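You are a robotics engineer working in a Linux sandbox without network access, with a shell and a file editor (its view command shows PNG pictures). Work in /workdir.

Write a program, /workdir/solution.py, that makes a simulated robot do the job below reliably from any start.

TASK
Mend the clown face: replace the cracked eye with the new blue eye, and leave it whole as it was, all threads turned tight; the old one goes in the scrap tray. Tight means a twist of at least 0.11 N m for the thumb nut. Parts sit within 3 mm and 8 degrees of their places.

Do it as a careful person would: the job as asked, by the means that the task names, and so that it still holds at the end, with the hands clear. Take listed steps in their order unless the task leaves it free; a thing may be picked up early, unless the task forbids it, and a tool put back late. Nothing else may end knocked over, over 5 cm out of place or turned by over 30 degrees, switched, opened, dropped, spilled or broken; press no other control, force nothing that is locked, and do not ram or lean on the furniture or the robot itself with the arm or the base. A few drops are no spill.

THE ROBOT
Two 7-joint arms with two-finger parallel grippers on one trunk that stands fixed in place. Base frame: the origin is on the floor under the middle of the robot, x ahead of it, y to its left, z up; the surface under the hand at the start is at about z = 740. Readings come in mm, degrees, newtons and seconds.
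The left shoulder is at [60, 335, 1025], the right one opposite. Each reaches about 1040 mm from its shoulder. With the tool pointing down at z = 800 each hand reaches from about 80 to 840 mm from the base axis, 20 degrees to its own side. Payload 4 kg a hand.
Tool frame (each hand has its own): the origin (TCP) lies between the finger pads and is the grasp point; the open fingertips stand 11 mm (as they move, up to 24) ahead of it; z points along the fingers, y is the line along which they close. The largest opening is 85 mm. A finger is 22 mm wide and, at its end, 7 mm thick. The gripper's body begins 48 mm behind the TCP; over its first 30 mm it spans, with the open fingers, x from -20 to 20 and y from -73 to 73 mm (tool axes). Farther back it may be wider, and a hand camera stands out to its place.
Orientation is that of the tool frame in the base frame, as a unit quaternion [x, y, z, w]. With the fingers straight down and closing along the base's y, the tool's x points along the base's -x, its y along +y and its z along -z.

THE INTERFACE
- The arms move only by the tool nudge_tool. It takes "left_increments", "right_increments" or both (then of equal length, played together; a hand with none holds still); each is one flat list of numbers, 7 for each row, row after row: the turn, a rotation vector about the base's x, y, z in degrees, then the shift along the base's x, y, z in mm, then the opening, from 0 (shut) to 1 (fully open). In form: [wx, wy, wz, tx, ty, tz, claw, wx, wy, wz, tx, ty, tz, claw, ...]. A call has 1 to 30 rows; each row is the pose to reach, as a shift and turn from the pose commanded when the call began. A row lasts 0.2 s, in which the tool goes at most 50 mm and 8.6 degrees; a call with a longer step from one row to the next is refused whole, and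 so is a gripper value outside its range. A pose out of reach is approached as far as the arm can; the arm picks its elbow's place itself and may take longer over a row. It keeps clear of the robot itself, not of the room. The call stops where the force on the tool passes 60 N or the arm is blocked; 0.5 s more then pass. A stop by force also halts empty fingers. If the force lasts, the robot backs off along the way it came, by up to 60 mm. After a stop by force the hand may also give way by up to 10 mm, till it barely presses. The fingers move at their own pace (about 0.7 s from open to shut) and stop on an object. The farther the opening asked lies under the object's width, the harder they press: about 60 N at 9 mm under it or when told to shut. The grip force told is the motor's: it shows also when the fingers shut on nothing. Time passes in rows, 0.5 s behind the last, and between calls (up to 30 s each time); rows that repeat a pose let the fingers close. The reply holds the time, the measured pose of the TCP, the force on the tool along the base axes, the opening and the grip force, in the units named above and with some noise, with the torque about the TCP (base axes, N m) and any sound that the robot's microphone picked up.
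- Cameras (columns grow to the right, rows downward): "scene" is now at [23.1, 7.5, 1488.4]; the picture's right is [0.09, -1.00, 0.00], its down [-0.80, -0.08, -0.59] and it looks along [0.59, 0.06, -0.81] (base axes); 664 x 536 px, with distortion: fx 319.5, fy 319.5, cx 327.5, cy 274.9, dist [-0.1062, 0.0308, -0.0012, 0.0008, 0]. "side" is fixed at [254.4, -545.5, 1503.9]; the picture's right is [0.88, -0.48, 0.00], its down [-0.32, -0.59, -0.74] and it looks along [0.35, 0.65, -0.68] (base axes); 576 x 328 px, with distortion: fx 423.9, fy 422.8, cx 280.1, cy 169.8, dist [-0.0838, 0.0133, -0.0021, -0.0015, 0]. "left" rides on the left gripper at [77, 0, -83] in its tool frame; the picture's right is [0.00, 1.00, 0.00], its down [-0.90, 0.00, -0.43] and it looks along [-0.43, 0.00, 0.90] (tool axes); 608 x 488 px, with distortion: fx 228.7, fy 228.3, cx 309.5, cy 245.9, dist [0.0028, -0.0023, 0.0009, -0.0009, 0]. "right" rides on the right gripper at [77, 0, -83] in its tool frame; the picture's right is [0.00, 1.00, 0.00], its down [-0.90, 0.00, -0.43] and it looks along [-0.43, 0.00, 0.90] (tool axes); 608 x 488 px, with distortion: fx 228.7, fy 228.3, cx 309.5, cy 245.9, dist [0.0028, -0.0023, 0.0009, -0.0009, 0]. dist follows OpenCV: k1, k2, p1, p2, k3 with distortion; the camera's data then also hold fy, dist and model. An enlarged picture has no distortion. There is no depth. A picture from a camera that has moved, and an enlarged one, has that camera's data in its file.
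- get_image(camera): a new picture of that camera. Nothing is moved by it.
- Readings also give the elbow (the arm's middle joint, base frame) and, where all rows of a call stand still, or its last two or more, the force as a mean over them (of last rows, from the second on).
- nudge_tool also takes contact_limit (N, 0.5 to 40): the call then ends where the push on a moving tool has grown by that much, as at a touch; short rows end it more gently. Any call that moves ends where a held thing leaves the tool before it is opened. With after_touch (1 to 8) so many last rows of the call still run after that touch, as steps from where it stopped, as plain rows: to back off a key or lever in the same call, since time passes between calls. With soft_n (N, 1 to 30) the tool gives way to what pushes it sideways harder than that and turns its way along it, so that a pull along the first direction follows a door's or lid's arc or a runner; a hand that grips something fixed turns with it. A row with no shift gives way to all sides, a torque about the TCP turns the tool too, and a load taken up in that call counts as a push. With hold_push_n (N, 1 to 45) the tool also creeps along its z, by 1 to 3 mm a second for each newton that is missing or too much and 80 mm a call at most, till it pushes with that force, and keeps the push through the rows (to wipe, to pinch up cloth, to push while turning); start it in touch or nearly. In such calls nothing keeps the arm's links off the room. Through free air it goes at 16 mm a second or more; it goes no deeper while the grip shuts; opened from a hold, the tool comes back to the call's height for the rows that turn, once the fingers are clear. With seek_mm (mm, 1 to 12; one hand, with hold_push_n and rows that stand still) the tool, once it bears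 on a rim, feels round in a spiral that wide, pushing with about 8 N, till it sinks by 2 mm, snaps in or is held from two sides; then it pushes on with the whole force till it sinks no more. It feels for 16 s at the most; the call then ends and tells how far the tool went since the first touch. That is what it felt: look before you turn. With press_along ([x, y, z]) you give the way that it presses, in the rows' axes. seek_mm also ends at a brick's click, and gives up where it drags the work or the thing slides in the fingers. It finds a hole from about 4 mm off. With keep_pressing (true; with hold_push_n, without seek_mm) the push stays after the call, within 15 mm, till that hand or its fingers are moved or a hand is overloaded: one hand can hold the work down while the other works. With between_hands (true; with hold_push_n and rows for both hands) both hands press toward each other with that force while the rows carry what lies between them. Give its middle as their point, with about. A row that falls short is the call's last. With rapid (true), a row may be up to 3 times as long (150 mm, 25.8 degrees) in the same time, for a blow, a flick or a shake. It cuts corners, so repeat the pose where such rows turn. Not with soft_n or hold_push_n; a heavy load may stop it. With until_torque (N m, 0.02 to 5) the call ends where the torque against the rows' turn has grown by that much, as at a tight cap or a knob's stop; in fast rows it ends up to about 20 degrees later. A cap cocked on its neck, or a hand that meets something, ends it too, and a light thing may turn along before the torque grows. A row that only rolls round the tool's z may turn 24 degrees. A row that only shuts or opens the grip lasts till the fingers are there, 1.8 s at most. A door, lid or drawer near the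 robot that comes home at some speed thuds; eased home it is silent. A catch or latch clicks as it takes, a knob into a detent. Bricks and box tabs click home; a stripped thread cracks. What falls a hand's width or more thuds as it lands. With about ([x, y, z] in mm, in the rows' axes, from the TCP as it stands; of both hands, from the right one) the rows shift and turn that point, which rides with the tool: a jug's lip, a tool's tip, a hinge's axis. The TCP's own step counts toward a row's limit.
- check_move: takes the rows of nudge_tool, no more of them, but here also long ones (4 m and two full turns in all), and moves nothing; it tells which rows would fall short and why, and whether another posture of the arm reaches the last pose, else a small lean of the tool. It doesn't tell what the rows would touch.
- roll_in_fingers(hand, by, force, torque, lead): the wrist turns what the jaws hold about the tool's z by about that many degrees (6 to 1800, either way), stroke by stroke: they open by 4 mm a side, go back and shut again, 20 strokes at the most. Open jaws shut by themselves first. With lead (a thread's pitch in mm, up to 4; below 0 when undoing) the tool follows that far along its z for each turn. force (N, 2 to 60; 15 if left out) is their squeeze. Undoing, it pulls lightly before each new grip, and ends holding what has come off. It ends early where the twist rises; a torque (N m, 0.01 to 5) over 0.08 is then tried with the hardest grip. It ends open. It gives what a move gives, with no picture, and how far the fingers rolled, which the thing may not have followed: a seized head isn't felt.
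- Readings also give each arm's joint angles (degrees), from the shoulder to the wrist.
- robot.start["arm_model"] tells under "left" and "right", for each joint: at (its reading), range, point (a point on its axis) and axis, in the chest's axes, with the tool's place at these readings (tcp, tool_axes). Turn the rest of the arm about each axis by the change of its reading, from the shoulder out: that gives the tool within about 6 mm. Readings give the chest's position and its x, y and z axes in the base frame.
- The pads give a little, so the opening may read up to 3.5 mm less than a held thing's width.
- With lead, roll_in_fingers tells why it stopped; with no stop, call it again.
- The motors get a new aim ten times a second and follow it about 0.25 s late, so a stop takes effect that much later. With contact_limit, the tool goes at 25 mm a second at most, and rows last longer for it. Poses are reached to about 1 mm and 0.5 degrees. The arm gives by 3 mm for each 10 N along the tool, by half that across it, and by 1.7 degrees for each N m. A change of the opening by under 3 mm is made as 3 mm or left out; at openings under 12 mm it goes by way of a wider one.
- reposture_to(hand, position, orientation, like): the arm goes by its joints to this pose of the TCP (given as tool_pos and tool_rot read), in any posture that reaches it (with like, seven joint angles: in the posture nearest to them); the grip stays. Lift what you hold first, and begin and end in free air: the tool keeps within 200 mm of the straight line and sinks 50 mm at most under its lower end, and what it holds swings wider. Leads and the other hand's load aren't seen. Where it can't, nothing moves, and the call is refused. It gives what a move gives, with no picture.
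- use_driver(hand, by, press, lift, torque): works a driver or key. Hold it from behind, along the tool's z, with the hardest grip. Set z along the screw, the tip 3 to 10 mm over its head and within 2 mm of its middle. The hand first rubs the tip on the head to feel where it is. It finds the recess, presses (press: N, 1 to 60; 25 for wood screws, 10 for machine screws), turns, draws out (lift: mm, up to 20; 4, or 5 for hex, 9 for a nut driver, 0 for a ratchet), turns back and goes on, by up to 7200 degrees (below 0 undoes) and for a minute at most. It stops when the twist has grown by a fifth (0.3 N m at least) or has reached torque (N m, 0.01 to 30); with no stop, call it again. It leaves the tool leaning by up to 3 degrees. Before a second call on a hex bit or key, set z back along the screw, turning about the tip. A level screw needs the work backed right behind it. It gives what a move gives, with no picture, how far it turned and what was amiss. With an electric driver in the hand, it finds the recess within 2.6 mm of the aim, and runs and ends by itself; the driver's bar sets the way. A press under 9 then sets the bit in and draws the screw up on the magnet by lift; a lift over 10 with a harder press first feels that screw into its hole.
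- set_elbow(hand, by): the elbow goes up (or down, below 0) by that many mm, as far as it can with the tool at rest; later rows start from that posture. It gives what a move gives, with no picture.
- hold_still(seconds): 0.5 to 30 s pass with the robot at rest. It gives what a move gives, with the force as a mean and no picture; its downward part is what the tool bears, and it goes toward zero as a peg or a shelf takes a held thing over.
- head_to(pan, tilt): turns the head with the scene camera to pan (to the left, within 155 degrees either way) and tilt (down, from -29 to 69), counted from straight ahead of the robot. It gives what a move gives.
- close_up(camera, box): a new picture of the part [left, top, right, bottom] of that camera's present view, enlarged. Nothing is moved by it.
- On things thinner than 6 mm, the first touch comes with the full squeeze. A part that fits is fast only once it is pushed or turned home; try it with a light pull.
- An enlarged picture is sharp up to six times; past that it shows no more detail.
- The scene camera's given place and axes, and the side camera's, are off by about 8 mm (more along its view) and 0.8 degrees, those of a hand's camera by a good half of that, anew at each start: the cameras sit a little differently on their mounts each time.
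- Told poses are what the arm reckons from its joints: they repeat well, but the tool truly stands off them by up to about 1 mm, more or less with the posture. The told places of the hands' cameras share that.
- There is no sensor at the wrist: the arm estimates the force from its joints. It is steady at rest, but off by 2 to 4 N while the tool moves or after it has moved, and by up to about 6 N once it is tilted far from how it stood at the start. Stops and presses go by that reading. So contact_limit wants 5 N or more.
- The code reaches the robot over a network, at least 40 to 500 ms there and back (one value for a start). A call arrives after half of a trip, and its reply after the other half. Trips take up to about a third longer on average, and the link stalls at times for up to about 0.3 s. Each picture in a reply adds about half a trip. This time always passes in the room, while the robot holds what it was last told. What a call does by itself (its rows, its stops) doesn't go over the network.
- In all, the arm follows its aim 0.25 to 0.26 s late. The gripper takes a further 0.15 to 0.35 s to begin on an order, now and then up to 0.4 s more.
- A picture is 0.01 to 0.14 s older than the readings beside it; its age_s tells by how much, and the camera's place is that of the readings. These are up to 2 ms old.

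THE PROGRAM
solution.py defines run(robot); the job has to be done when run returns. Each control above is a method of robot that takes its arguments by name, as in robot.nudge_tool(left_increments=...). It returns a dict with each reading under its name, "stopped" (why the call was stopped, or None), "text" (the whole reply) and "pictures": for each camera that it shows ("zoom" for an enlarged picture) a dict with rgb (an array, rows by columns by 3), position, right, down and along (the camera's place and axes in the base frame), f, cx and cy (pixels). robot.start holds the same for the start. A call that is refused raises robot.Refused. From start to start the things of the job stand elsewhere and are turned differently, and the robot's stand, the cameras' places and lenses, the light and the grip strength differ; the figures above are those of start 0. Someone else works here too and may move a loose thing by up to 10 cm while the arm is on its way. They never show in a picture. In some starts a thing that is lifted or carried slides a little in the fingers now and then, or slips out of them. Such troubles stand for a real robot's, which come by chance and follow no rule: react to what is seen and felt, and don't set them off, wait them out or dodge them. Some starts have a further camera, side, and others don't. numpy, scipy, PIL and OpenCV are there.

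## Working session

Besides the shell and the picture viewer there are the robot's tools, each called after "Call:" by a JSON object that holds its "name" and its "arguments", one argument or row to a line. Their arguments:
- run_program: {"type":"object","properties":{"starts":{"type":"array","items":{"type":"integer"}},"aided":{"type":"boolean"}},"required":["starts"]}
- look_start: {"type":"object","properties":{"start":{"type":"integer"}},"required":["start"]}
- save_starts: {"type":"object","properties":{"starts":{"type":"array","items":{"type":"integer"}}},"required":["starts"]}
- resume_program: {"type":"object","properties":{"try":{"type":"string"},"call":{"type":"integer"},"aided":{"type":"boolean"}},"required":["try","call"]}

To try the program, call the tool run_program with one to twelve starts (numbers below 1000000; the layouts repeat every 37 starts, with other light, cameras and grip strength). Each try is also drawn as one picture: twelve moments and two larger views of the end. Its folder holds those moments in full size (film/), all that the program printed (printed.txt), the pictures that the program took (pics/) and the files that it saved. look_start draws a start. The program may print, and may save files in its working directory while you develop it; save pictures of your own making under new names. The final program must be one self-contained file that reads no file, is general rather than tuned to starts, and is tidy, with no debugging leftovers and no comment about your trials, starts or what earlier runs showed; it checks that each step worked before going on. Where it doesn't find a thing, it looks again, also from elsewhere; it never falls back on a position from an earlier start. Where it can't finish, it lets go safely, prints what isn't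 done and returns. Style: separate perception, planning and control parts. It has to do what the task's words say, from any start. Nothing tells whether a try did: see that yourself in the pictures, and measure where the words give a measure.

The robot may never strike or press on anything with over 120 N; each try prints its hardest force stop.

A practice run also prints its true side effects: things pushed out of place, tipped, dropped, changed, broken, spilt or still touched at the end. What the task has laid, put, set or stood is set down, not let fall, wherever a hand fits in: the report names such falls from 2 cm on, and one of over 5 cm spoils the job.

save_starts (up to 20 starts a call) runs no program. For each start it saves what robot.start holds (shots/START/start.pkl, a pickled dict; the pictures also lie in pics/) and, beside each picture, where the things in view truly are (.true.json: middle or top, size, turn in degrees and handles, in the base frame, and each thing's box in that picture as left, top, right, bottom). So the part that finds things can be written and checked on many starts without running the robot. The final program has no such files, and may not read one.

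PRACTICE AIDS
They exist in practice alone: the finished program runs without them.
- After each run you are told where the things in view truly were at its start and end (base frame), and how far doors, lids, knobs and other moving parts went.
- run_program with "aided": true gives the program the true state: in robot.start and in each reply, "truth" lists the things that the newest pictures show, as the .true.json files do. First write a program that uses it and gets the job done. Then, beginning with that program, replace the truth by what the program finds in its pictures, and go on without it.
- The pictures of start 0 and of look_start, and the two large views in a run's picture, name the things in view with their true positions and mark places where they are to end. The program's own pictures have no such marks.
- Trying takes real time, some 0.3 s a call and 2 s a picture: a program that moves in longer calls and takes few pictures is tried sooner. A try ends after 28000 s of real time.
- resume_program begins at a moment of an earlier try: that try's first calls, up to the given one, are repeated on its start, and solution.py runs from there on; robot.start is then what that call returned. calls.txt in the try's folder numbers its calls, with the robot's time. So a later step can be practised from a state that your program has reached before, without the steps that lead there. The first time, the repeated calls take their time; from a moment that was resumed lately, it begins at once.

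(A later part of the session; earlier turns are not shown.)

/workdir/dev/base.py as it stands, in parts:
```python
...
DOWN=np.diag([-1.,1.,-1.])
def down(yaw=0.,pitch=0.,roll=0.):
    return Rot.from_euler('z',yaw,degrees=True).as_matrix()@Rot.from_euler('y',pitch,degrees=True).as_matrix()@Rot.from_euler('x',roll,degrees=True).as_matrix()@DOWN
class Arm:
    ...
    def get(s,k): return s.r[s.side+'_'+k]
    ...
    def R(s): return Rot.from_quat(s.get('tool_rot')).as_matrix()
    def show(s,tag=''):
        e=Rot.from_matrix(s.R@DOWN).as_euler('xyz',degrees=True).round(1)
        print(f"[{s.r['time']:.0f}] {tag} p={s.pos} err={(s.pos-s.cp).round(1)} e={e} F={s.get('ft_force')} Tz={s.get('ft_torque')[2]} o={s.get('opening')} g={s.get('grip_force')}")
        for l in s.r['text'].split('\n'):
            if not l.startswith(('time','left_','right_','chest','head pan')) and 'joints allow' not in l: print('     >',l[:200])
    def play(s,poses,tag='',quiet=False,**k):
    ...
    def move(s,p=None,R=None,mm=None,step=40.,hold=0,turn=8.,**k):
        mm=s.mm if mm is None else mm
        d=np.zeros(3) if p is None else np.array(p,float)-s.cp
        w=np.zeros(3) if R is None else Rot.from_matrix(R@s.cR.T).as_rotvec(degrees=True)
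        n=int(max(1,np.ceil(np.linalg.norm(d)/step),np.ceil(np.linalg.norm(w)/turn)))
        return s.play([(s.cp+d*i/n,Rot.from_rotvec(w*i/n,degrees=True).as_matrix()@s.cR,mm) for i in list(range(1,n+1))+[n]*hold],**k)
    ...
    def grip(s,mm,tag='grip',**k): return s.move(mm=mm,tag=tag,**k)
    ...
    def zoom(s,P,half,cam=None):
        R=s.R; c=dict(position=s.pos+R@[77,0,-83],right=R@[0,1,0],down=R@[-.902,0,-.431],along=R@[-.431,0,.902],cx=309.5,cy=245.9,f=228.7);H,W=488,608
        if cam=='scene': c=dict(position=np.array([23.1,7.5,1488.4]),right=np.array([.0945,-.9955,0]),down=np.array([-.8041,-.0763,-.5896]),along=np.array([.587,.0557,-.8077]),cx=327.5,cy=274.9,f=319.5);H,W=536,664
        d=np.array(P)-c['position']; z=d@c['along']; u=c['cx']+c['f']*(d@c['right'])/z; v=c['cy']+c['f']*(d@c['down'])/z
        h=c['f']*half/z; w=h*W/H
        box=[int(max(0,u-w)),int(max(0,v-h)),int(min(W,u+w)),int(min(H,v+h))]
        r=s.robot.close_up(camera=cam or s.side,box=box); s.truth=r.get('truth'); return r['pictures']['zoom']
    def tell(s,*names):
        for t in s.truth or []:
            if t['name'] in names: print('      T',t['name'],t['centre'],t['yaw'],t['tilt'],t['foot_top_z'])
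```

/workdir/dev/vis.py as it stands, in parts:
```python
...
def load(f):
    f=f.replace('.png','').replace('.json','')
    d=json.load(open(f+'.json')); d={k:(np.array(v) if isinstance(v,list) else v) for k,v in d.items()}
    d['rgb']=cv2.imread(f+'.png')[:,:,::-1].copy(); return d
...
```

```bash
cd /workdir; cat dev/collect.py; cat dev/vis.py; cat summ.py; nproc; free -g
```

```text
SH={'left':np.array([60,335,1025.]),'right':np.array([60,-335,1025.])}
def ori(yaw,pitch=0): return down(yaw,-pitch)
def dist(side,p,R): return np.linalg.norm(np.array(p)-309.5*R[:,2]-SH[side])
def run(robot):
    L=Arm(robot,'left');Rr=Arm(robot,'right')
    L.move([380,400,1080],down(),quiet=True); Rr.r=L.r; Rr.move([380,-400,1080],down(),quiet=True); L.r=Rr.r
    robot.head_to(pan=0,tilt=50)
    r=robot.get_image(camera='scene'); log=[]
    def rec(tag,a,pic,truth): log.append(dict(tag=tag,pic=pic,truth=truth,side=a.side,p=a.pos,R=a.R,o=a.get('opening'),t=a.r['time']))
    rec('scene',L,r['pictures']['scene'],r['truth'])
    H=np.array([t for t in r['truth'] if t['name']=='face plate'][0]['centre'],float);H[2]=0
    side='left' if H[1]>0 else 'right'; a=L if side=='left' else Rr; sg=1 if side=='left' else -1
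    known={}
    def upd(tr):
        for t in tr:
            n=t['name']
            if n=='blue eye' and np.hypot(t['centre'][0]-H[0]-9,t['centre'][1]-H[1]-18)<3: n='good eye'
            if 'centre' in t: known[n]=t
    upd(r['truth'])
    def wide(tag,cam=None):
        p=a.pic(cam); upd(a.truth); rec(tag,a,p,a.truth)
    def zoom(tag,P,half):
        p=a.zoom(P,half); upd(a.truth); rec(tag,a,p,a.truth)
    def lean(p,yaw,pitch=0):
        while dist(side,p,ori(yaw,pitch))>722 and pitch<30: pitch+=1
        return pitch
    def go(p,yaw=0,pitch=0,mm=None,**k):
        k.setdefault('quiet',True); a.move(p,ori(yaw,pitch),mm=mm,**k)
        if 'out of reach' in a.r['text'] or (a.r['stopped'] and 'contact_limit' not in k): a.show('!!'); a.cp,a.cR=a.pos,a.R
        elif a.r.get('heard'): a.show('heard')
    def goz(z,**k):
        k.setdefault('quiet',True); a.move([*a.cp[:2],z],**k)
        if 'out of reach' in a.r['text'] or (a.r['stopped'] and 'contact_limit' not in k): a.show('!!'); a.cp,a.cR=a.pos,a.R
        elif a.r.get('heard'): a.show('heard')
    NOSE=H+[-9.5,0,835]
    try:
        for yaw,pitch,off in [(0,0,(0,0,120)),(0,18,(0,0,60)),(-30*sg,5,(0,0,60)),(0,0,(0,0,55)),(35*sg,0,(0,0,55)),(75*sg,0,(0,0,55)),(75*sg,0,(0,0,110)),(50*sg,18,(0,0,60)),(0,0,(0,60*-sg,70))]:
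            while True:
                R=ori(yaw,pitch); p=NOSE-R@off
                if dist(side,p,R)<722: break
                NO=NOSE; off=np.array(off,float)-R.T@((SH[side]-p)*[1,1,0]/70)
            go(p,yaw,pitch,mm=85)
            if off[2]>115: wide('survey')
            zoom('calib',NOSE+[5,0,-12],60)
        print(robot.check_move(**{side+'_increments':[0,0,0,0,0,10,1,0,0,0,200,0,0,1]}).get('text'),'|',robot.check_move(**{side+'_increments':[0,0,0,0,0,10,1]}))
        def inhand(name,tag,half=30):
            zoom(tag+' '+name,a.pos+a.R@[0,0,20],half); t=known[name]
            print(f"[{a.r['time']:.0f}] {tag} {name}: rel",(a.R.T@(t['centre']-a.pos)).round(1),'yaw',t['yaw'],'tilt',t['tilt'],'o',a.get('opening'),'g',a.get('grip_force'))
            return t
        def grasp(name,off,yaw,mm,pitch=0,half=35,top=900):
            for i in range(3):
                c=np.array(known[name]['centre']); P=c+off
                pt=lean(P+[0,0,45],yaw,pitch); p=P-ori(yaw,pt)[:,2]*16
                go([*p[:2],max(a.cp[2],p[2]+55)],yaw,max(pt,lean([*p[:2],max(a.cp[2],p[2]+55)],yaw))); go(p+[0,0,55],yaw,pt,mm=85 if half>40 else mm); zoom('look '+name,c,half)
                if np.linalg.norm(known[name]['centre']-c)<2: break
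                print('MOVED',name,c,known[name]['centre'])
            a.grip(mm,quiet=True); go(p,yaw,pt,step=15); a.grip(0,quiet=True); inhand(name,'gripped',half); return p,pt
        def setdown(name,xy,z,yaw,pt,mm,half=35):
            go([*xy,a.cp[2]],yaw,pt); goz(z+12); inhand(name,'carried',half); goz(z-8,contact_limit=5,step=3); a.grip(mm,quiet=True); goz(z+55); zoom('set '+name,known[name]['centre'],half)
        def fit(name,p,yaw,pt,clear,ok=1.5,half=35):
            go(p+[0,0,clear+12],yaw,pt); t=inhand(name,'over',half)
            go(p+[0,0,clear],yaw,pt); goz(p[2]-4,contact_limit=5,step=2); print('  first try',(a.pos-p).round(1))
            if a.pos[2]>p[2]+ok:
                a.r=robot.nudge_tool(**{side+'_increments':[0]*14},hold_push_n=6,seek_mm=3,press_along=[0,0,-1]); a.cp=a.pos; a.show('seek')
                goz(p[2]-4,contact_limit=5,step=2); print('  after seek',(a.pos-p).round(1))
            inhand(name,'in',half)
        def spot(rad):
            best=None
            for dx in range(-240,-90,10):
                for dy in range(-180,130,10):
                    q=H[:2]+[dx,dy]; d=min([np.linalg.norm(q-t['centre'][:2])-max(t['size'][:2])*.65 for n,t in known.items() if n in('blue eye','scrap tray','face plate','thumb nut','eye clamp')]+[np.linalg.norm(q-H[:2])-80])
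                    s=min(d-rad,45)-.1*np.hypot(dx,dy)
                    if best is None or s>best[0]: best=(s,q)
            return best[1]
        pP,ptP=grasp('face plate',[-9.5,0,17.3],0,32,half=60)
        goz(pP[2]+38,step=4); a.show('pulled'); inhand('face plate','lifted',60)
        setdown('face plate',spot(50),799,0,ptP,34,60); goz(870)
        N=H+[-21,0,0]; A=38
        go(N+[0,0,875],mm=85,pitch=lean(N+[0,0,875],0)); zoom('inside',H+[0,0,800],50); wide('inside')
        def at(yaw,z,mm): return (N+[0,0,z]+down(yaw)@[5,0,0],down(yaw),mm)
        z=827.5; go(at(-A,850,0)[0],-A,mm=24); goz(z,step=10)
        for i in range(10):
            rows=[]
            for j in range(3):
                rows+=[at(-A,z,12 if i else 8)]+[at(-A+A*k/2,z+.05*k,12 if i else 8) for k in (1,2,3,4)]; z+=.17
                rows+=[at(A,z,24)]+[at(A-A*k/2,z,24) for k in (1,2,3,4)]
            a.play(rows,quiet=i>0 and i<9)
            if i%3==0: zoom('unscrew',N+[0,0,812],30); print(known['thumb nut']['foot_top_z'],known['thumb nut']['yaw'])
        pN=N+[0,0,833.8]; go(pN); a.grip(0,quiet=True); inhand('thumb nut','gripped'); goz(850,step=4); inhand('thumb nut','lifted')
        setdown('thumb nut',spot(15),765.5,0,0,26); goz(860)
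        pC,ptC=grasp('eye clamp',[-16,0,3.5],0,26,half=45); goz(pC[2]+38,step=5); inhand('eye clamp','lifted',45)
        setdown('eye clamp',spot(45)-[15,0],764.5,0,ptC,26,45); goz(865)
        YE=60*sg
        pE,ptE=grasp('cracked eye',[0,0,7],YE,27); goz(pE[2]+42,step=10); inhand('cracked eye','lifted'); wide('tray','scene')
        c=np.array(known['scrap tray']['centre'][:2]); pt=lean([*c,865],0)
        go([*c,865],0,pt); wide('tray'); print('tray moved',np.array(known['scrap tray']['centre'][:2])-c)
        setdown('cracked eye',np.array(known['scrap tray']['centre'][:2]),784,0,lean([*c,800],0),28,55); goz(865); wide('eye','scene')
        go(H+[-20,0,930],0,lean(H+[-20,0,930],0),mm=85); wide('eye'); zoom('socket',H+[0,0,800],50)
        p,pt=grasp('blue eye',[0,0,7],0,30); go([*p[:2],870],0,lean([*p[:2],870],0,pt)); inhand('blue eye','lifted')
        pe=H+[9,-18,811]-ori(YE,pt)[:,2]*16; go([*pe[:2],870],YE,pt); fit('blue eye',pe,YE,pt,9); a.grip(27,quiet=True); goz(870); zoom('eyes',H+[0,0,800],50)
        grasp('eye clamp',[-16,0,4],0,26,pitch=ptC,half=45); goz(860); inhand('eye clamp','lifted',45); go([*pC[:2],860],0,ptC); fit('eye clamp',pC,0,ptC,30,half=45); a.grip(26,quiet=True); goz(865); zoom('clamped',H+[0,0,800],50)
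        grasp('thumb nut',[0,0,4.3],0,28); goz(855); inhand('thumb nut','lifted'); go([*pN[:2],855]); fit('thumb nut',pN,0,0,8); a.grip(24,quiet=True)
        z=832.5; go(at(A,z,0)[0],A)
        for i in range(10):
            rows=[]
            for j in range(3):
                rows+=[at(A,z,12)]+[at(A-A*k/2,z-.2*k,12) for k in (1,2,3,4)]; z=max(828,z-.17)
                rows+=[at(-A,z,24)]+[at(-A+A*k/2,z,24) for k in (1,2,3,4)]
            a.play(rows,quiet=True)
            if i%3==0: zoom('screw',N+[0,0,812],30); print(known['thumb nut']['foot_top_z'],known['thumb nut']['yaw'])
        for i in range(3):
            a.play([at(A,z,10.5)]*2,quiet=True); t0=a.get('ft_torque')[2]
            a.play([at(A-A*k/4,z,10.5) for k in range(1,9)],quiet=True); t1=a.get('ft_torque')[2]; g=a.get('grip_force')
            a.play([at(-A,z,24)]*2,quiet=True); t2=a.get('ft_torque')[2]; zoom('tight',N+[0,0,812],30); print('twist',t0,t1,t2,'grip',g,known['thumb nut']['yaw'],a.r.get('heard'))
            a.play([at(-A+A*k/2,z,24) for k in (1,2,3,4)],quiet=True)
        goz(870)
        grasp('face plate',[-9.5,0,17.3],0,32,pitch=ptP,half=60); goz(892); inhand('face plate','lifted',60); go([*pP[:2],892],0,ptP); fit('face plate',pP,0,ptP,12,ok=2.5,half=60)
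        z=a.cp[2]
        for k in range(12):
            goz(a.cp[2]-3,hold=1); print('   press',a.pos[2],a.get('ft_force'))
            if a.r.get('heard') or a.get('ft_force')[2]>48: break
        goz(z-1); a.grip(34); go(pP+[-20,0,55],0,ptP+5); zoom('end',NOSE,60)
    finally:
        pickle.dump(log,open('log.pkl','wb'))
import json,numpy as np,cv2
def load(f):
    f=f.replace('.png','').replace('.json','')
    d=json.load(open(f+'.json')); d={k:(np.array(v) if isinstance(v,list) else v) for k,v in d.items()}
    d['rgb']=cv2.imread(f+'.png')[:,:,::-1].copy(); return d
def ray(p,u,v):
    d=p['along']+p['right']*(u-p['cx'])/p['f']+p['down']*(v-p['cy'])/p.get('fy',p['f']); return d/np.linalg.norm(d)
def onz(p,u,v,z):
    d=ray(p,u,v); return p['position']+d*(z-p['position'][2])/d[2]
def tri(obs):
    A=np.zeros((3,3));b=np.zeros(3)
    for p,u,v in obs:
        d=ray(p,u,v);M=np.eye(3)-np.outer(d,d);A+=M;b+=M@p['position']
    return np.linalg.solve(A,b)
import json,pickle,sys,glob,os
for s in sorted(int(x) for x in os.listdir('shots')):
    d=pickle.load(open(f'shots/{s}/start.pkl','rb'))
    seen={}
    for f in glob.glob(f'shots/{s}/pics/*.true.json'):
        for t in json.load(open(f))['things']:
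            seen[(t['name'],tuple(t.get('centre',t.get('top'))))]=t
    print(s,d['left_tool_pos'],d['right_tool_pos'],d['head pan, tilt'],list(d['pictures']))
    oth=set()
    for (n,c),t in sorted(seen.items()):
        if n in('blue eye','cracked eye','face plate','scrap tray','leaflet') or 'eye' in n or 'nut' in n: print('   ',n,c,t['size'],t['yaw'],t.get('foot_top_z'))
        else: oth.add(n)
    print('    other',oth)
2
               total        used        free      shared  buff/cache   available
Mem:               3           0           3           0           0           3
Swap:              0           0           0
```

```bash
cd /workdir; python3 summ.py | head -150; ls runs/015_start1/pics | head -100; python3 -c "
import cv2,scipy,numpy;print(cv2.__version__,scipy.__version__,numpy.__version__)"
```

```text
0 [522.9, 148.5, 1032.9] [405.8, -216.0, 1108.4] [5.4, 53.9] ['scene', 'right', 'left', 'side']
    blue eye (492.0, 14.0, 757.0) [24.0, 24.0, 35.0] 76.0 [740.0, 775.0]
    blue eye (614.0, -47.0, 804.0) [24.0, 24.0, 35.0] -90.0 [787.0, 822.0]
    cracked eye (614.0, -83.0, 804.0) [24.0, 24.0, 35.0] -90.0 [787.0, 822.0]
    face plate (605.0, -65.0, 818.0) [84.0, 94.0, 52.0] -90.0 [792.0, 844.0]
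    leaflet (843.0, -70.0, 873.0) [420.0, 193.0, 265.0] -84.0 [740.0, 1005.0]
    scrap tray (593.0, 78.0, 751.0) [85.0, 70.0, 22.0] -128.0 [740.0, 762.0]
    other {'pinned hair strip', 'mend scrap'}
1 [412.4, 202.4, 1093.7] [438.8, -137.9, 1126.5] [14.0, 45.9] ['scene', 'right', 'left', 'side']
    blue eye (664.0, 103.0, 804.0) [24.0, 24.0, 35.0] -90.0 [787.0, 822.0]
    blue eye (697.0, -62.0, 757.0) [24.0, 24.0, 35.0] -16.0 [740.0, 775.0]
    face plate (655.0, 85.0, 818.0) [84.0, 94.0, 52.0] -90.0 [792.0, 844.0]
    scrap tray (656.0, 232.0, 751.0) [85.0, 70.0, 22.0] 53.0 [740.0, 762.0]
    other {'pinned hair strip', 'mend scrap'}
2 [442.5, 124.6, 1125.0] [461.4, -288.0, 1100.3] [-11.2, 47.4] ['scene', 'right', 'left', 'side']
    blue eye (664.0, -47.0, 804.0) [24.0, 24.0, 35.0] -90.0 [787.0, 822.0]
    blue eye (743.0, 31.0, 757.0) [24.0, 24.0, 35.0] -15.0 [740.0, 775.0]
    cracked eye (664.0, -83.0, 804.0) [24.0, 24.0, 35.0] -90.0 [787.0, 822.0]
    face plate (655.0, -65.0, 818.0) [84.0, 94.0, 52.0] -90.0 [792.0, 844.0]
    scrap tray (682.0, -218.0, 751.0) [85.0, 70.0, 22.0] 5.0 [740.0, 762.0]
    other {'pinned hair strip', 'mend scrap'}
3 [426.6, 172.3, 1120.3] [419.6, -187.1, 1088.5] [6.1, 53.0] ['scene', 'right', 'left', 'side']
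    blue eye (529.0, 108.0, 757.0) [24.0, 24.0, 35.0] -92.0 [740.0, 775.0]
    blue eye (664.0, 3.0, 804.0) [24.0, 24.0, 35.0] -90.0 [787.0, 822.0]
    face plate (655.0, -15.0, 818.0) [84.0, 94.0, 52.0] -90.0 [792.0, 844.0]
    scrap tray (504.0, -57.0, 751.0) [85.0, 70.0, 22.0] 33.0 [740.0, 762.0]
    other {'pinned hair strip', 'mend scrap'}
4 [485.3, 245.8, 1038.1] [424.2, -177.5, 1097.8] [8.8, 53.7] ['scene', 'right', 'left', 'side']
    blue eye (562.0, 183.0, 757.0) [24.0, 24.0, 35.0] 152.0 [740.0, 775.0]
    blue eye (614.0, 53.0, 804.0) [24.0, 24.0, 35.0] -90.0 [787.0, 822.0]
    face plate (605.0, 35.0, 818.0) [84.0, 94.0, 52.0] -90.0 [792.0, 844.0]
    scrap tray (528.0, -114.0, 751.0) [85.0, 70.0, 22.0] -97.0 [740.0, 762.0]
    other {'pinned hair strip', 'mend scrap'}
5 [522.3, 149.6, 1024.2] [421.3, -185.0, 1075.2] [1.5, 51.9] ['scene', 'right', 'left', 'side']
    blue eye (495.0, -12.0, 757.0) [24.0, 24.0, 35.0] 64.0 [740.0, 775.0]
    blue eye (614.0, -47.0, 804.0) [24.0, 24.0, 35.0] -90.0 [787.0, 822.0]
    cracked eye (614.0, -83.0, 804.0) [24.0, 24.0, 35.0] -90.0 [787.0, 822.0]
    face plate (605.0, -65.0, 818.0) [84.0, 94.0, 52.0] -90.0 [792.0, 844.0]
    leaflet (816.0, -118.0, 873.0) [420.0, 193.0, 265.0] -89.0 [740.0, 1005.0]
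    scrap tray (588.0, 87.0, 751.0) [85.0, 70.0, 22.0] -121.0 [740.0, 762.0]
    other {'pinned hair strip', 'mend scrap'}
6 [472.7, 268.3, 1021.3] [448.3, -102.7, 1053.4] [-2.5, 51.9] ['scene', 'right', 'left', 'side']
    blue eye (678.0, 204.0, 757.0) [24.0, 24.0, 35.0] 167.0 [740.0, 775.0]
    cracked eye (664.0, 17.0, 804.0) [24.0, 24.0, 35.0] -90.0 [787.0, 822.0]
    face plate (655.0, 35.0, 818.0) [84.0, 94.0, 52.0] -90.0 [792.0, 844.0]
    scrap tray (540.0, 98.0, 751.0) [85.0, 70.0, 22.0] -101.0 [740.0, 762.0]
    other {'pinned hair strip', 'mend scrap'}
7 [424.9, 176.9, 1068.9] [433.7, -153.5, 1077.0] [6.5, 43.5] ['scene', 'right', 'left', 'side']
    blue eye (495.0, 137.0, 757.0) [24.0, 24.0, 35.0] -37.0 [740.0, 775.0]
    blue eye (664.0, 53.0, 804.0) [24.0, 24.0, 35.0] -90.0 [787.0, 822.0]
    cracked eye (664.0, 17.0, 804.0) [24.0, 24.0, 35.0] -90.0 [787.0, 822.0]
    face plate (655.0, 35.0, 818.0) [84.0, 94.0, 52.0] -90.0 [792.0, 844.0]
    scrap tray (713.0, -84.0, 751.0) [85.0, 70.0, 22.0] 7.0 [740.0, 762.0]
    other {'pinned hair strip', 'mend scrap'}
8 [436.0, 142.5, 1061.2] [432.7, -155.2, 1064.4] [-2.0, 36.6] ['scene', 'right', 'left', 'side']
    blue eye (664.0, 3.0, 804.0) [24.0, 24.0, 35.0] -90.0 [787.0, 822.0]
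    blue eye (763.0, -31.0, 757.0) [24.0, 24.0, 35.0] -134.0 [740.0, 775.0]
    cracked eye (664.0, -33.0, 804.0) [24.0, 24.0, 35.0] -90.0 [787.0, 822.0]
    face plate (655.0, -15.0, 818.0) [84.0, 94.0, 52.0] -90.0 [792.0, 844.0]
    scrap tray (666.0, 123.0, 751.0) [85.0, 70.0, 22.0] -51.0 [740.0, 762.0]
    other {'pinned hair strip', 'mend scrap'}
9 [499.1, 214.8, 1036.0] [406.1, -216.7, 1105.9] [-7.5, 52.2] ['scene', 'right', 'left', 'side']
    blue eye (614.0, 3.0, 804.0) [24.0, 24.0, 35.0] -90.0 [787.0, 822.0]
    blue eye (627.0, 150.0, 757.0) [24.0, 24.0, 35.0] -8.0 [740.0, 775.0]
    cracked eye (614.0, -33.0, 804.0) [24.0, 24.0, 35.0] -90.0 [787.0, 822.0]
    face plate (605.0, -15.0, 818.0) [84.0, 94.0, 52.0] -90.0 [792.0, 844.0]
    leaflet (778.0, -42.0, 873.0) [420.0, 193.0, 265.0] -89.0 [740.0, 1005.0]
    scrap tray (582.0, -158.0, 751.0) [85.0, 70.0, 22.0] -146.0 [740.0, 762.0]
    other {'pinned hair strip', 'mend scrap'}
10 [439.3, 135.4, 1099.1] [505.9, -199.0, 1050.4] [-1.2, 48.3] ['scene', 'right', 'left', 'side']
    blue eye (664.0, 3.0, 804.0) [24.0, 24.0, 35.0] -90.0 [787.0, 822.0]
    blue eye (724.0, 62.0, 757.0) [24.0, 24.0, 35.0] 105.0 [740.0, 775.0]
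    face plate (655.0, -15.0, 818.0) [84.0, 94.0, 52.0] -90.0 [792.0, 844.0]
    leaflet (895.0, -136.0, 873.0) [420.0, 193.0, 265.0] -102.0 [740.0, 1005.0]
    scrap tray (484.0, -22.0, 751.0) [85.0, 70.0, 22.0] -51.0 [740.0, 762.0]
    other {'pinned hair strip', 'mend scrap'}
11 [479.7, 255.3, 1019.1] [439.5, -134.6, 1055.7] [-4.0, 52.5] ['scene', 'right', 'left', 'side']
    blue eye (512.0, 83.0, 757.0) [24.0, 24.0, 35.0] -32.0 [740.0, 775.0]
    blue eye (664.0, 53.0, 804.0) [24.0, 24.0, 35.0] -90.0 [787.0, 822.0]
    cracked eye (664.0, 17.0, 804.0) [24.0, 24.0, 35.0] -90.0 [787.0, 822.0]
    face plate (655.0, 35.0, 818.0) [84.0, 94.0, 52.0] -90.0 [792.0, 844.0]
    scrap tray (489.0, -28.0, 751.0) [85.0, 70.0, 22.0] -100.0 [740.0, 762.0]
    other {'pinned hair strip', 'mend scrap'}
12 [496.7, 219.9, 1060.8] [429.9, -163.1, 1110.2] [-5.4, 44.2] ['scene', 'right', 'left', 'side']
    blue eye (664.0, 103.0, 804.0) [24.0, 24.0, 35.0] -90.0 [787.0, 822.0]
    blue eye (750.0, 124.0, 757.0) [24.0, 24.0, 35.0] -104.0 [740.0, 775.0]
    cracked eye (664.0, 67.0, 804.0) [24.0, 24.0, 35.0] -90.0 [787.0, 822.0]
    face plate (655.0, 85.0, 818.0) [84.0, 94.0, 52.0] -90.0 [792.0, 844.0]
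    scrap tray (621.0, -55.0, 751.0) [85.0, 70.0, 22.0] -114.0 [740.0, 762.0]
    other {'pinned hair strip', 'mend scrap'}
13 [518.3, 164.3, 1031.5] [472.1, -270.6, 1063.2] [-9.5, 47.6] ['scene', 'right', 'left', 'side']
    blue eye (664.0, -97.0, 804.0) [24.0, 24.0, 35.0] -90.0 [787.0, 822.0]
    blue eye (668.0, -14.0, 757.0) [24.0, 24.0, 35.0] -150.0 [740.0, 775.0]
    cracked eye (664.0, -133.0, 804.0) [24.0, 24.0, 35.0] -90.0 [787.0, 822.0]
    face plate (655.0, -115.0, 818.0) [84.0, 94.0, 52.0] -90.0 [792.0, 844.0]
    scrap tray (467.0, -76.0, 751.0) [85.0, 70.0, 22.0] 50.0 [740.0, 762.0]
    other {'pinned hair strip', 'mend scrap'}
14 [411.9, 205.5, 1101.8] [435.6, -146.4, 1070.1] [13.2, 50.7] ['scene', 'right', 'left', 'side']
    blue eye (606.0, -18.0, 757.0) [24.0, 24.0, 35.0] -109.0 [740.0, 775.0]
    blue eye (614.0, 103.0, 804.0) [24.0, 24.0, 35.0] -90.0 [787.0, 822.0]
    cracked eye (614.0, 67.0, 804.0) [24.0, 24.0, 35.0] -90.0 [787.0, 822.0]
    face plate (605.0, 85.0, 818.0) [84.0, 94.0, 52.0] -90.0 [792.0, 844.0]
    scrap tray (579.0, 246.0, 751.0) [85.0, 70.0, 22.0] 142.0 [740.0, 762.0]
    other {'pinned hair strip', 'purple doll t-shirt', 'mend scrap'}
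15 [406.4, 214.0, 1116.0] [413.2, -201.7, 1101.7] [1.8, 58.5] ['scene', 'right', 'left', 'side']
    blue eye (633.0, 118.0, 757.0) [24.0, 24.0, 35.0] 6.0 [740.0, 775.0]
    cracked eye (614.0, 17.0, 804.0) [24.0, 24.0, 35.0] -90.0 [787.0, 822.0]
    face plate (605.0, 35.0, 818.0) [84.0, 94.0, 52.0] -90.0 [792.0, 844.0]
    scrap tray (595.0, -158.0, 751.0) [85.0, 70.0, 22.0] -97.0 [740.0, 762.0]
    other {'pinned hair strip', 'mend scrap'}
16 [448.0, 104.3, 1109.2] [519.7, -351.3, 1028.0] [-6.8, 53.8] ['scene', 'right', 'left', 'side']
    blue eye (614.0, -47.0, 804.0) [24.0, 24.0, 35.0] -90.0 [787.0, 822.0]
    blue eye (656.0, -184.0, 757.0) [24.0, 24.0, 35.0] 80.0 [740.0, 775.0]
    cracked eye (614.0, -83.0, 804.0) [24.0, 24.0, 35.0] -90.0 [787.0, 822.0]
    face plate (605.0, -65.0, 818.0) [84.0, 94.0, 52.0] -90.0 [792.0, 844.0]
    leaflet (793.0, -141.0, 873.0) [420.0, 193.0, 265.0] -90.0 [740.0, 1005.0]
    scrap tray (448.0, -94.0, 751.0) [85.0, 70.0, 22.0] -85.0 [740.0, 762.0]
    other {'pinned hair strip', 'purple doll t-shirt', 'mend scrap'}
17 [505.0, 201.3, 1048.6] [477.7, -259.3, 1046.6] [-6.4, 49.7] ['scene', 'right', 'left', 'side']
    blue eye (592.0, 114.0, 757.0) [24.0, 24.0, 35.0] 88.0 [740.0, 775.0]
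    blue eye (664.0, 3.0, 804.0) [24.0, 24.0, 35.0] -90.0 [787.0, 822.0]
    cracked eye (664.0, -33.0, 804.0) [24.0, 24.0, 35.0] -90.0 [787.0, 822.0]
    face plate (655.0, -15.0, 818.0) [84.0, 94.0, 52.0] -90.0 [792.0, 844.0]
    scrap tray (654.0, -190.0, 751.0) [85.0, 70.0, 22.0] -65.0 [740.0, 762.0]
    other {'pinned hair strip', 'purple doll t-shirt', 'mend scrap'}
18 [392.5, 240.3, 1106.9] [431.4, -158.6, 1103.7] [7.6, 50.9] ['scene', 'right', 'left', 'side']
    blue eye (694.0, -32.0, 757.0) [24.0, 24.0, 35.0] 84.0 [740.0, 775.0]
    blue eye (714.0, 103.0, 804.0) [24.0, 24.0, 35.0] -90.0 [787.0, 822.0]
    face plate (705.0, 85.0, 818.0) [84.0, 94.0, 52.0] -90.0 [792.0, 844.0]
    scrap tray (527.0, 29.0, 751.0) [85.0, 70.0, 22.0] -60.0 [740.0, 762.0]
    other {'pinned hair strip', 'mend scrap'}
19 [439.6, 133.4, 1123.1] [400.1, -226.4, 1128.5] [-4.7, 51.0] ['scene', 'right', 'left', 'side']
    blue eye (664.0, -47.0, 804.0) [24.0, 24.0, 35.0] -90.0 [787.0, 822.0]
    blue eye (722.0, -173.0, 757.0) [24.0, 24.0, 35.0] -37.0 [740.0, 775.0]
    cracked eye (664.0, -83.0, 804.0) [24.0, 24.0, 35.0] -90.0 [787.0, 822.0]
    face plate (655.0, -65.0, 818.0) [84.0, 94.0, 52.0] -90.0 [792.0, 844.0]
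    scrap tray (521.0, -110.0, 751.0) [85.0, 70.0, 22.0] 50.0 [740.0, 762.0]
    other {'pinned hair strip', 'mend scrap'}
000_left.json
000_left.png
000_right.json
000_right.png
000_scene.json
000_scene.png
000_side.json
000_side.png
005_scene.json
005_scene.png
007_left.json
007_left.png
008_zoom.json
008_zoom.png
011_zoom.json
011_zoom.png
013_zoom.json
013_zoom.png
016_zoom.json
016_zoom.png
018_zoom.json
018_zoom.png
021_zoom.json
021_zoom.png
023_zoom.json
023_zoom.png
025_zoom.json
025_zoom.png
028_zoom.json
028_zoom.png
034_zoom.json
034_zoom.png
039_zoom.json
039_zoom.png
042_zoom.json
042_zoom.png
045_zoom.json
045_zoom.png
050_zoom.json
050_zoom.png
054_zoom.json
054_zoom.png
055_left.json
055_left.png
061_zoom.json
061_zoom.png
068_zoom.json
068_zoom.png
075_zoom.json
075_zoom.png
082_zoom.json
082_zoom.png
085_zoom.json
085_zoom.png
087_zoom.json
087_zoom.png
091_zoom.json
091_zoom.png
095_zoom.json
095_zoom.png
100_zoom.json
100_zoom.png
105_zoom.json
105_zoom.png
107_zoom.json
107_zoom.png
110_zoom.json
110_zoom.png
115_zoom.json
115_zoom.png
119_zoom.json
119_zoom.png
124_zoom.json
124_zoom.png
126_zoom.json
126_zoom.png
127_scene.json
127_scene.png
129_left.json
129_left.png
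132_zoom.json
132_zoom.png
137_zoom.json
137_zoom.png
139_scene.json
139_scene.png
141_left.json
141_left.png
142_zoom.json
142_zoom.png
145_zoom.json
145_zoom.png
148_zoom.json
148_zoom.png
153_zoom.json
153_zoom.png
155_zoom.json
155_zoom.png
158_zoom.json
158_zoom.png
4.12.0 1.16.1 2.3.5
```

View /workdir/start0/pics/000_scene.png

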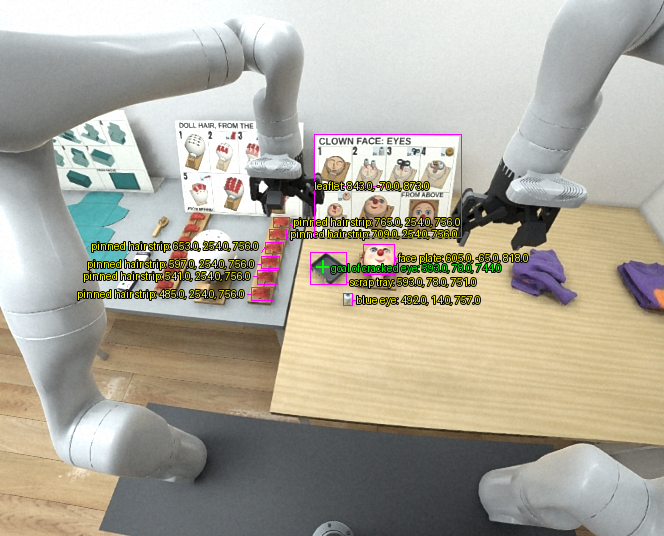

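```bash
cd /workdir; cat > dev/x.py <<'EOF'
def run(robot):
    a=Arm(robot,'right',p=[584,-65,843],R=down(),mm=0)
    a.show('start')
    N=np.array([584,-65,0.]);A=38
    a.move(N+[0,0,830],contact_limit=5,step=2,tag='down')
    a.grip(24,quiet=True)
    def at(yaw,z,mm): return (N+[0,0,z]+down(yaw)@[5,0,0],down(yaw),mm)
    z=832.5; a.move(*at(A,z,24),quiet=True)
    for i in range(33):
        a.play([at(A,z,10.5)],quiet=True); t0=a.get('ft_torque')[2]
        n=8 if i%2 else 16
        a.play([at(A-2*A*k/n,z-.2*k/n,10.5) for k in range(1,n+1)],quiet=True,until_torque=0.15)
        yaw=Rot.from_matrix(a.R@DOWN).as_euler('xyz',degrees=True)[2]
        print(i,n,'t0',t0,'t1',a.get('ft_torque')[2],'yaw %.1f'%yaw,'g',a.get('grip_force'),a.r['stopped'],a.r.get('heard'))
        if a.r['stopped']: a.cp,a.cR=a.pos,a.R
        else: yaw=-A
        z=max(828,z-.17)
        a.play([(a.cp,a.cR,24)]+[at(yaw+(A-yaw)*k/4,z,24) for k in (1,2,3,4)],quiet=True)
        if i>26 or i%6==0: a.zoom(N+[0,0,812],30); a.tell('thumb nut')
EOF
cat dev/base.py dev/x.py > solution.py; tail -3 runs/011_start0/calls.txt
```

```text
211 360.1 s nudge_tool
212 361.1 s nudge_tool
213 361.2 s close_up
```

Call:
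{"name": "resume_program", "arguments": {
  "try": "011_start0",
  "call": 213,
  "aided": true
}}

```text
start 0: the program ran to its end; ended at 598 s after 113 calls; force stops 0; side effects: none; picture: runs/016_start0/film.png
truly, at the start (base frame, mm): blue eye middle [614.0, -47.0, 804.0], turned -90.0 degrees; blue eye middle [492.0, 14.0, 757.0], turned 76.0 degrees; face plate middle [605.0, -65.0, 818.0], turned -90.0 degrees; cracked eye middle [614.0, -83.0, 804.0], turned -90.0 degrees; mend scrap top [593.0, 78.0, 744.0], turned -128.0 degrees; pinned hair strip middle [541.0, 254.0, 756.0], turned 0.0 degrees; pinned hair strip middle [485.0, 254.0, 756.0], turned 0.0 degrees; pinned hair strip middle [597.0, 254.0, 756.0], turned 0.0 degrees; scrap tray middle [593.0, 78.0, 751.0], turned -128.0 degrees; pinned hair strip middle [653.0, 254.0, 756.0], turned 0.0 degrees; pinned hair strip middle [709.0, 254.0, 756.0], turned 0.0 degrees; pinned hair strip middle [765.0, 254.0, 756.0], turned 0.0 degrees; leaflet middle [843.0, -70.0, 873.0], turned -84.0 degrees
truly, at the end (base frame, mm): blue eye middle [614.0, -47.0, 804.0], turned -101.0 degrees; blue eye middle [615.0, -83.0, 804.0], turned 78.0 degrees; eye clamp middle [602.0, -65.0, 798.0], turned -90.0 degrees; thumb nut middle [584.0, -65.0, 808.0], turned 137.0 degrees; face plate middle [490.0, -201.0, 766.0], turned -90.0 degrees; cracked eye middle [594.0, 79.0, 761.0], turned -90.0 degrees; mend scrap top [593.0, 78.0, 744.0], turned -128.0 degrees; scrap tray middle [593.0, 78.0, 751.0], turned -128.0 degrees; leaflet middle [843.0, -70.0, 873.0], turned -84.0 degrees; pinned hair strip middle [485.0, 254.0, 756.0], turned 0.0 degrees; pinned hair strip middle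 [541.0, 254.0, 756.0], turned 0.0 degrees; pinned hair strip middle [597.0, 254.0, 756.0], turned 0.0 degrees; pinned hair strip middle [653.0, 254.0, 756.0], turned 0.0 degrees; pinned hair strip middle [709.0, 254.0, 756.0], turned 0.0 degrees; pinned hair strip middle [765.0, 254.0, 756.0], turned 0.0 degrees
mount asked; the commanded pose is now the measured one None
12 16 t0 -0.02 t1 0.15 yaw -36.8 g 35.9 stopped in row 16 (right hand): the torque grew by the amount asked; the commanded pose is now the measured one None
      T thumb nut [584.0, -65.0, 811.0] -104.0 0 [806.0, 817.0]
13 8 t0 -0.04 t1 0.04 yaw -37.9 g 48.3 None None
14 16 t0 -0.02 t1 -0.01 yaw -37.9 g 48.6 None None
15 8 t0 0.07 t1 -0.09 yaw -38.1 g 35.4 None None
16 16 t0 0.1 t1 0.0 yaw -37.9 g 41.2 None None
17 8 t0 0.0 t1 0.02 yaw -38.2 g 48.3 None None
18 16 t0 -0.01 t1 -0.08 yaw -38.1 g 35.6 None None
      T thumb nut [584.0, -65.0, 810.0] 164.0 0 [804.0, 815.0]
19 8 t0 -0.12 t1 0.02 yaw 20.7 g 41.4 stopped in row 3 (right hand): the torque grew by the amount asked; the commanded pose is now the measured one None
20 16 t0 0.03 t1 0.07 yaw -6.5 g 35.8 stopped in row 11 (right hand): the torque grew by the amount asked; the commanded pose is now the measured one None
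21 8 t0 -0.17 t1 -0.14 yaw -16.0 g 35.7 stopped in row 7 (right hand): the torque grew by the amount asked; the commanded pose is now the measured one None
22 16 t0 0.05 t1 0.04 yaw -38.1 g 32.9 None None
23 8 t0 0.04 t1 0.1 yaw -38.5 g 41.2 None None
24 16 t0 0.06 t1 0.08 yaw -38.3 g 47.9 None None
      T thumb nut [584.0, -65.0, 809.0] -170.0 0 [803.0, 814.0]
25 8 t0 0.0 t1 -0.14 yaw -18.2 g 35.2 stopped in row 8 (right hand): the torque grew by the amount asked; the commanded pose is now the measured one None
26 16 t0 -0.04 t1 -0.02 yaw -37.9 g 37.7 None None
27 8 t0 -0.12 t1 -0.08 yaw 27.7 g 48.2 stopped in row 3 (right hand): the torque grew by the amount asked; the commanded pose is now the measured one None
      T thumb nut [584.0, -65.0, 809.0] 63.0 0 [803.0, 814.0]
28 16 t0 -0.01 t1 0.02 yaw 9.8 g 36.7 stopped in row 8 (right hand): the torque grew by the amount asked; the commanded pose is now the measured one None
      T thumb nut [584.0, -65.0, 809.0] 33.0 0 [803.0, 814.0]
29 8 t0 0.02 t1 0.1 yaw -37.9 g 47.6 None None
      T thumb nut [584.0, -65.0, 808.0] -43.0 0 [803.0, 814.0]
30 16 t0 0.0 t1 0.1 yaw -37.8 g 48.4 None None
      T thumb nut [584.0, -65.0, 808.0] -119.0 0 [803.0, 814.0]
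31 8 t0 0.0 t1 0.12 yaw -37.6 g 37.4 None None
      T thumb nut [584.0, -65.0, 808.0] 165.0 0 [802.0, 813.0]
32 16 t0 -0.09 t1 0.06 yaw 10.3 g 47.4 stopped in row 7 (right hand): the torque grew by the amount asked; the commanded pose is now the measured one None
      T thumb nut [584.0, -65.0, 808.0] 137.0 0 [802.0, 813.0]
```

```bash
cd /workdir
cat > dev/logs.py <<'EOF'
import pickle,numpy as np,cv2,sys
def log(n):
    import glob
    return pickle.load(open(glob.glob(f'/workdir/runs/{n}/log.pkl')[0],'rb'))
def mont(ims,out,ncols=4,scale=1.,labels=None):
    h=int(max(i.shape[0] for i in ims)*scale);w=int(max(i.shape[1] for i in ims)*scale)
    n=len(ims);nr=(n+ncols-1)//ncols
    M=np.zeros((nr*h,ncols*w,3),np.uint8)
    for k,i in enumerate(ims):
        if i.ndim==2: i=np.dstack([i]*3)
        if i.dtype!=np.uint8: i=np.clip(i,0,255).astype(np.uint8)
        i=cv2.resize(i,None,fx=scale,fy=scale,interpolation=cv2.INTER_AREA if scale<1 else cv2.INTER_LINEAR)[:h,:w].copy()
        if labels: cv2.putText(i,str(labels[k]),(4,14),0,.45,(0,0,0),3);cv2.putText(i,str(labels[k]),(4,14),0,.45,(255,255,0),1)
        M[k//ncols*h:k//ncols*h+i.shape[0],k%ncols*w:k%ncols*w+i.shape[1]]=i
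    cv2.imwrite(out,M[:,:,::-1])
EOF
python3 -c "
import sys;sys.path.insert(0,'dev')
from logs import *
L=log('015_start1')
for i,e in enumerate(L): print(i,e['tag'],e['pic']['rgb'].shape,round(e['pic']['f']),end=' | ')
print({k:v for k,v in L[1]['pic'].items() if k!='rgb'})
print({k:v for k,v in L[2]['pic'].items() if k!='rgb'})
mont([e['pic']['rgb'] for e in L[:20]],'m0.png',5,.55,[f'{i} '+e['tag'] for i,e in enumerate(L[:20])])
mont([e['pic']['rgb'] for e in L[20:40]],'m1.png',5,.55,[f'{i+20} '+e['tag'] for i,e in enumerate(L[20:40])])
mont([e['pic']['rgb'] for e in L[40:]],'m2.png',6,.5,[f'{i+40} '+e['tag'] for i,e in enumerate(L[40:])])
"
```

```text
0 scene (536, 664, 3) 305 | 1 survey (488, 608, 3) 229 | 2 calib (486, 608, 3) 924 | 3 calib (486, 608, 3) 703 | 4 calib (486, 608, 3) 708 | 5 calib (486, 608, 3) 690 | 6 calib (486, 608, 3) 694 | 7 calib (486, 608, 3) 686 | 8 calib (486, 608, 3) 888 | 9 calib (486, 608, 3) 702 | 10 calib (486, 608, 3) 750 | 11 look face plate (486, 608, 3) 777 | 12 gripped face plate (486, 608, 3) 510 | 13 lifted face plate (486, 608, 3) 510 | 14 carried face plate (486, 608, 3) 510 | 15 set face plate (486, 608, 3) 730 | 16 inside (486, 608, 3) 896 | 17 inside (488, 608, 3) 229 | 18 unscrew (486, 608, 3) 1002 | 19 unscrew (486, 608, 3) 1020 | 20 unscrew (486, 608, 3) 1030 | 21 unscrew (486, 608, 3) 1039 | 22 gripped thumb nut (486, 608, 3) 1020 | 23 lifted thumb nut (486, 608, 3) 1020 | 24 carried thumb nut (486, 608, 3) 875 | 25 set thumb nut (486, 608, 3) 1145 | 26 look eye clamp (486, 608, 3) 983 | 27 gripped eye clamp (486, 608, 3) 682 | 28 lifted eye clamp (486, 608, 3) 682 | 29 carried eye clamp (486, 608, 3) 682 | 30 set eye clamp (486, 608, 3) 933 | 31 look cracked eye (486, 608, 3) 1233 | 32 gripped cracked eye (486, 608, 3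) 875 | 33 lifted cracked eye (486, 608, 3) 1020 | 34 tray (536, 664, 3) 305 | 35 tray (488, 608, 3) 229 | 36 carried cracked eye (486, 608, 3) 556 | 37 set cracked eye (486, 608, 3) 730 | 38 eye (536, 664, 3) 305 | 39 eye (488, 608, 3) 229 | 40 socket (486, 608, 3) 1133 | 41 look blue eye (486, 608, 3) 1207 | 42 look blue eye (486, 608, 3) 1233 | 43 gripped blue eye (486, 608, 3) 875 | 44 lifted blue eye (486, 608, 3) 1020 | 45 over blue eye (486, 608, 3) 875 | 46 in blue eye (486, 608, 3) 875 | 47 eyes (486, 608, 3) 858 | 48 look eye clamp (486, 608, 3) 982 | 49 gripped eye clamp (486, 608, 3) 682 | 50 lifted eye clamp (486, 608, 3) 682 | 51 over eye clamp (486, 608, 3) 682 | 52 in eye clamp (486, 608, 3) 682 | 53 clamped (486, 608, 3) 853 | 54 look thumb nut (486, 608, 3) 1220 | 55 gripped thumb nut (486, 608, 3) 875 | 56 lifted thumb nut (486, 608, 3) 1020 | 57 over thumb nut (486, 608, 3) 875 | 58 in thumb nut (486, 608, 3) 875 | 59 screw (486, 608, 3) 1038 | 60 screw (486, 608, 3) 1030 | 61 screw (486, 608, 3) 1020 | 62 screw (486, 608, 3) 1011 | 63 tight (486, 608, 3) 1008 | 64 tight (486, 608, 3) 1002 | 65 tight (486, 608, 3) 1020 | 66 look face plate (486, 608, 3) 776 | 67 gripped face plate (486, 608, 3) 510 | 68 lifted face plate (486, 608, 3) 510 | 69 over face plate (486, 608, 3) 510 | 70 in face plate (486, 608, 3) 510 | 71 end (486, 608, 3) 726 | {'position': array([ 568.5,   83.9, 1037.4]), 'right': array([ 4.e-04,  1.e+00, -4.e-04]), 'down': array([ 9.025e-01, -2.000e-04,  4.309e-01]), 'along': array([ 4.309e-01, -6.000e-04, -9.025e-01]), 'f': 228.7, 'cx': 309.5, 'cy': 245.9, 'fy': 228.3, 'dist': array([ 0.0028, -0.0023,  0.0009, -0.0009,  0.    ]), 'model': 'radial', 'age_s': 0.027}
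{'position': array([ 568.4,   84. , 1037.6]), 'right': array([ 4.e-04,  1.e+00, -5.e-04]), 'down': array([ 9.024e-01, -1.000e-04,  4.311e-01]), 'along': array([ 4.311e-01, -6.000e-04, -9.024e-01]), 'f': 924.4, 'cx': 303.6, 'cy': 319.8, 'age_s': 0.025}
```

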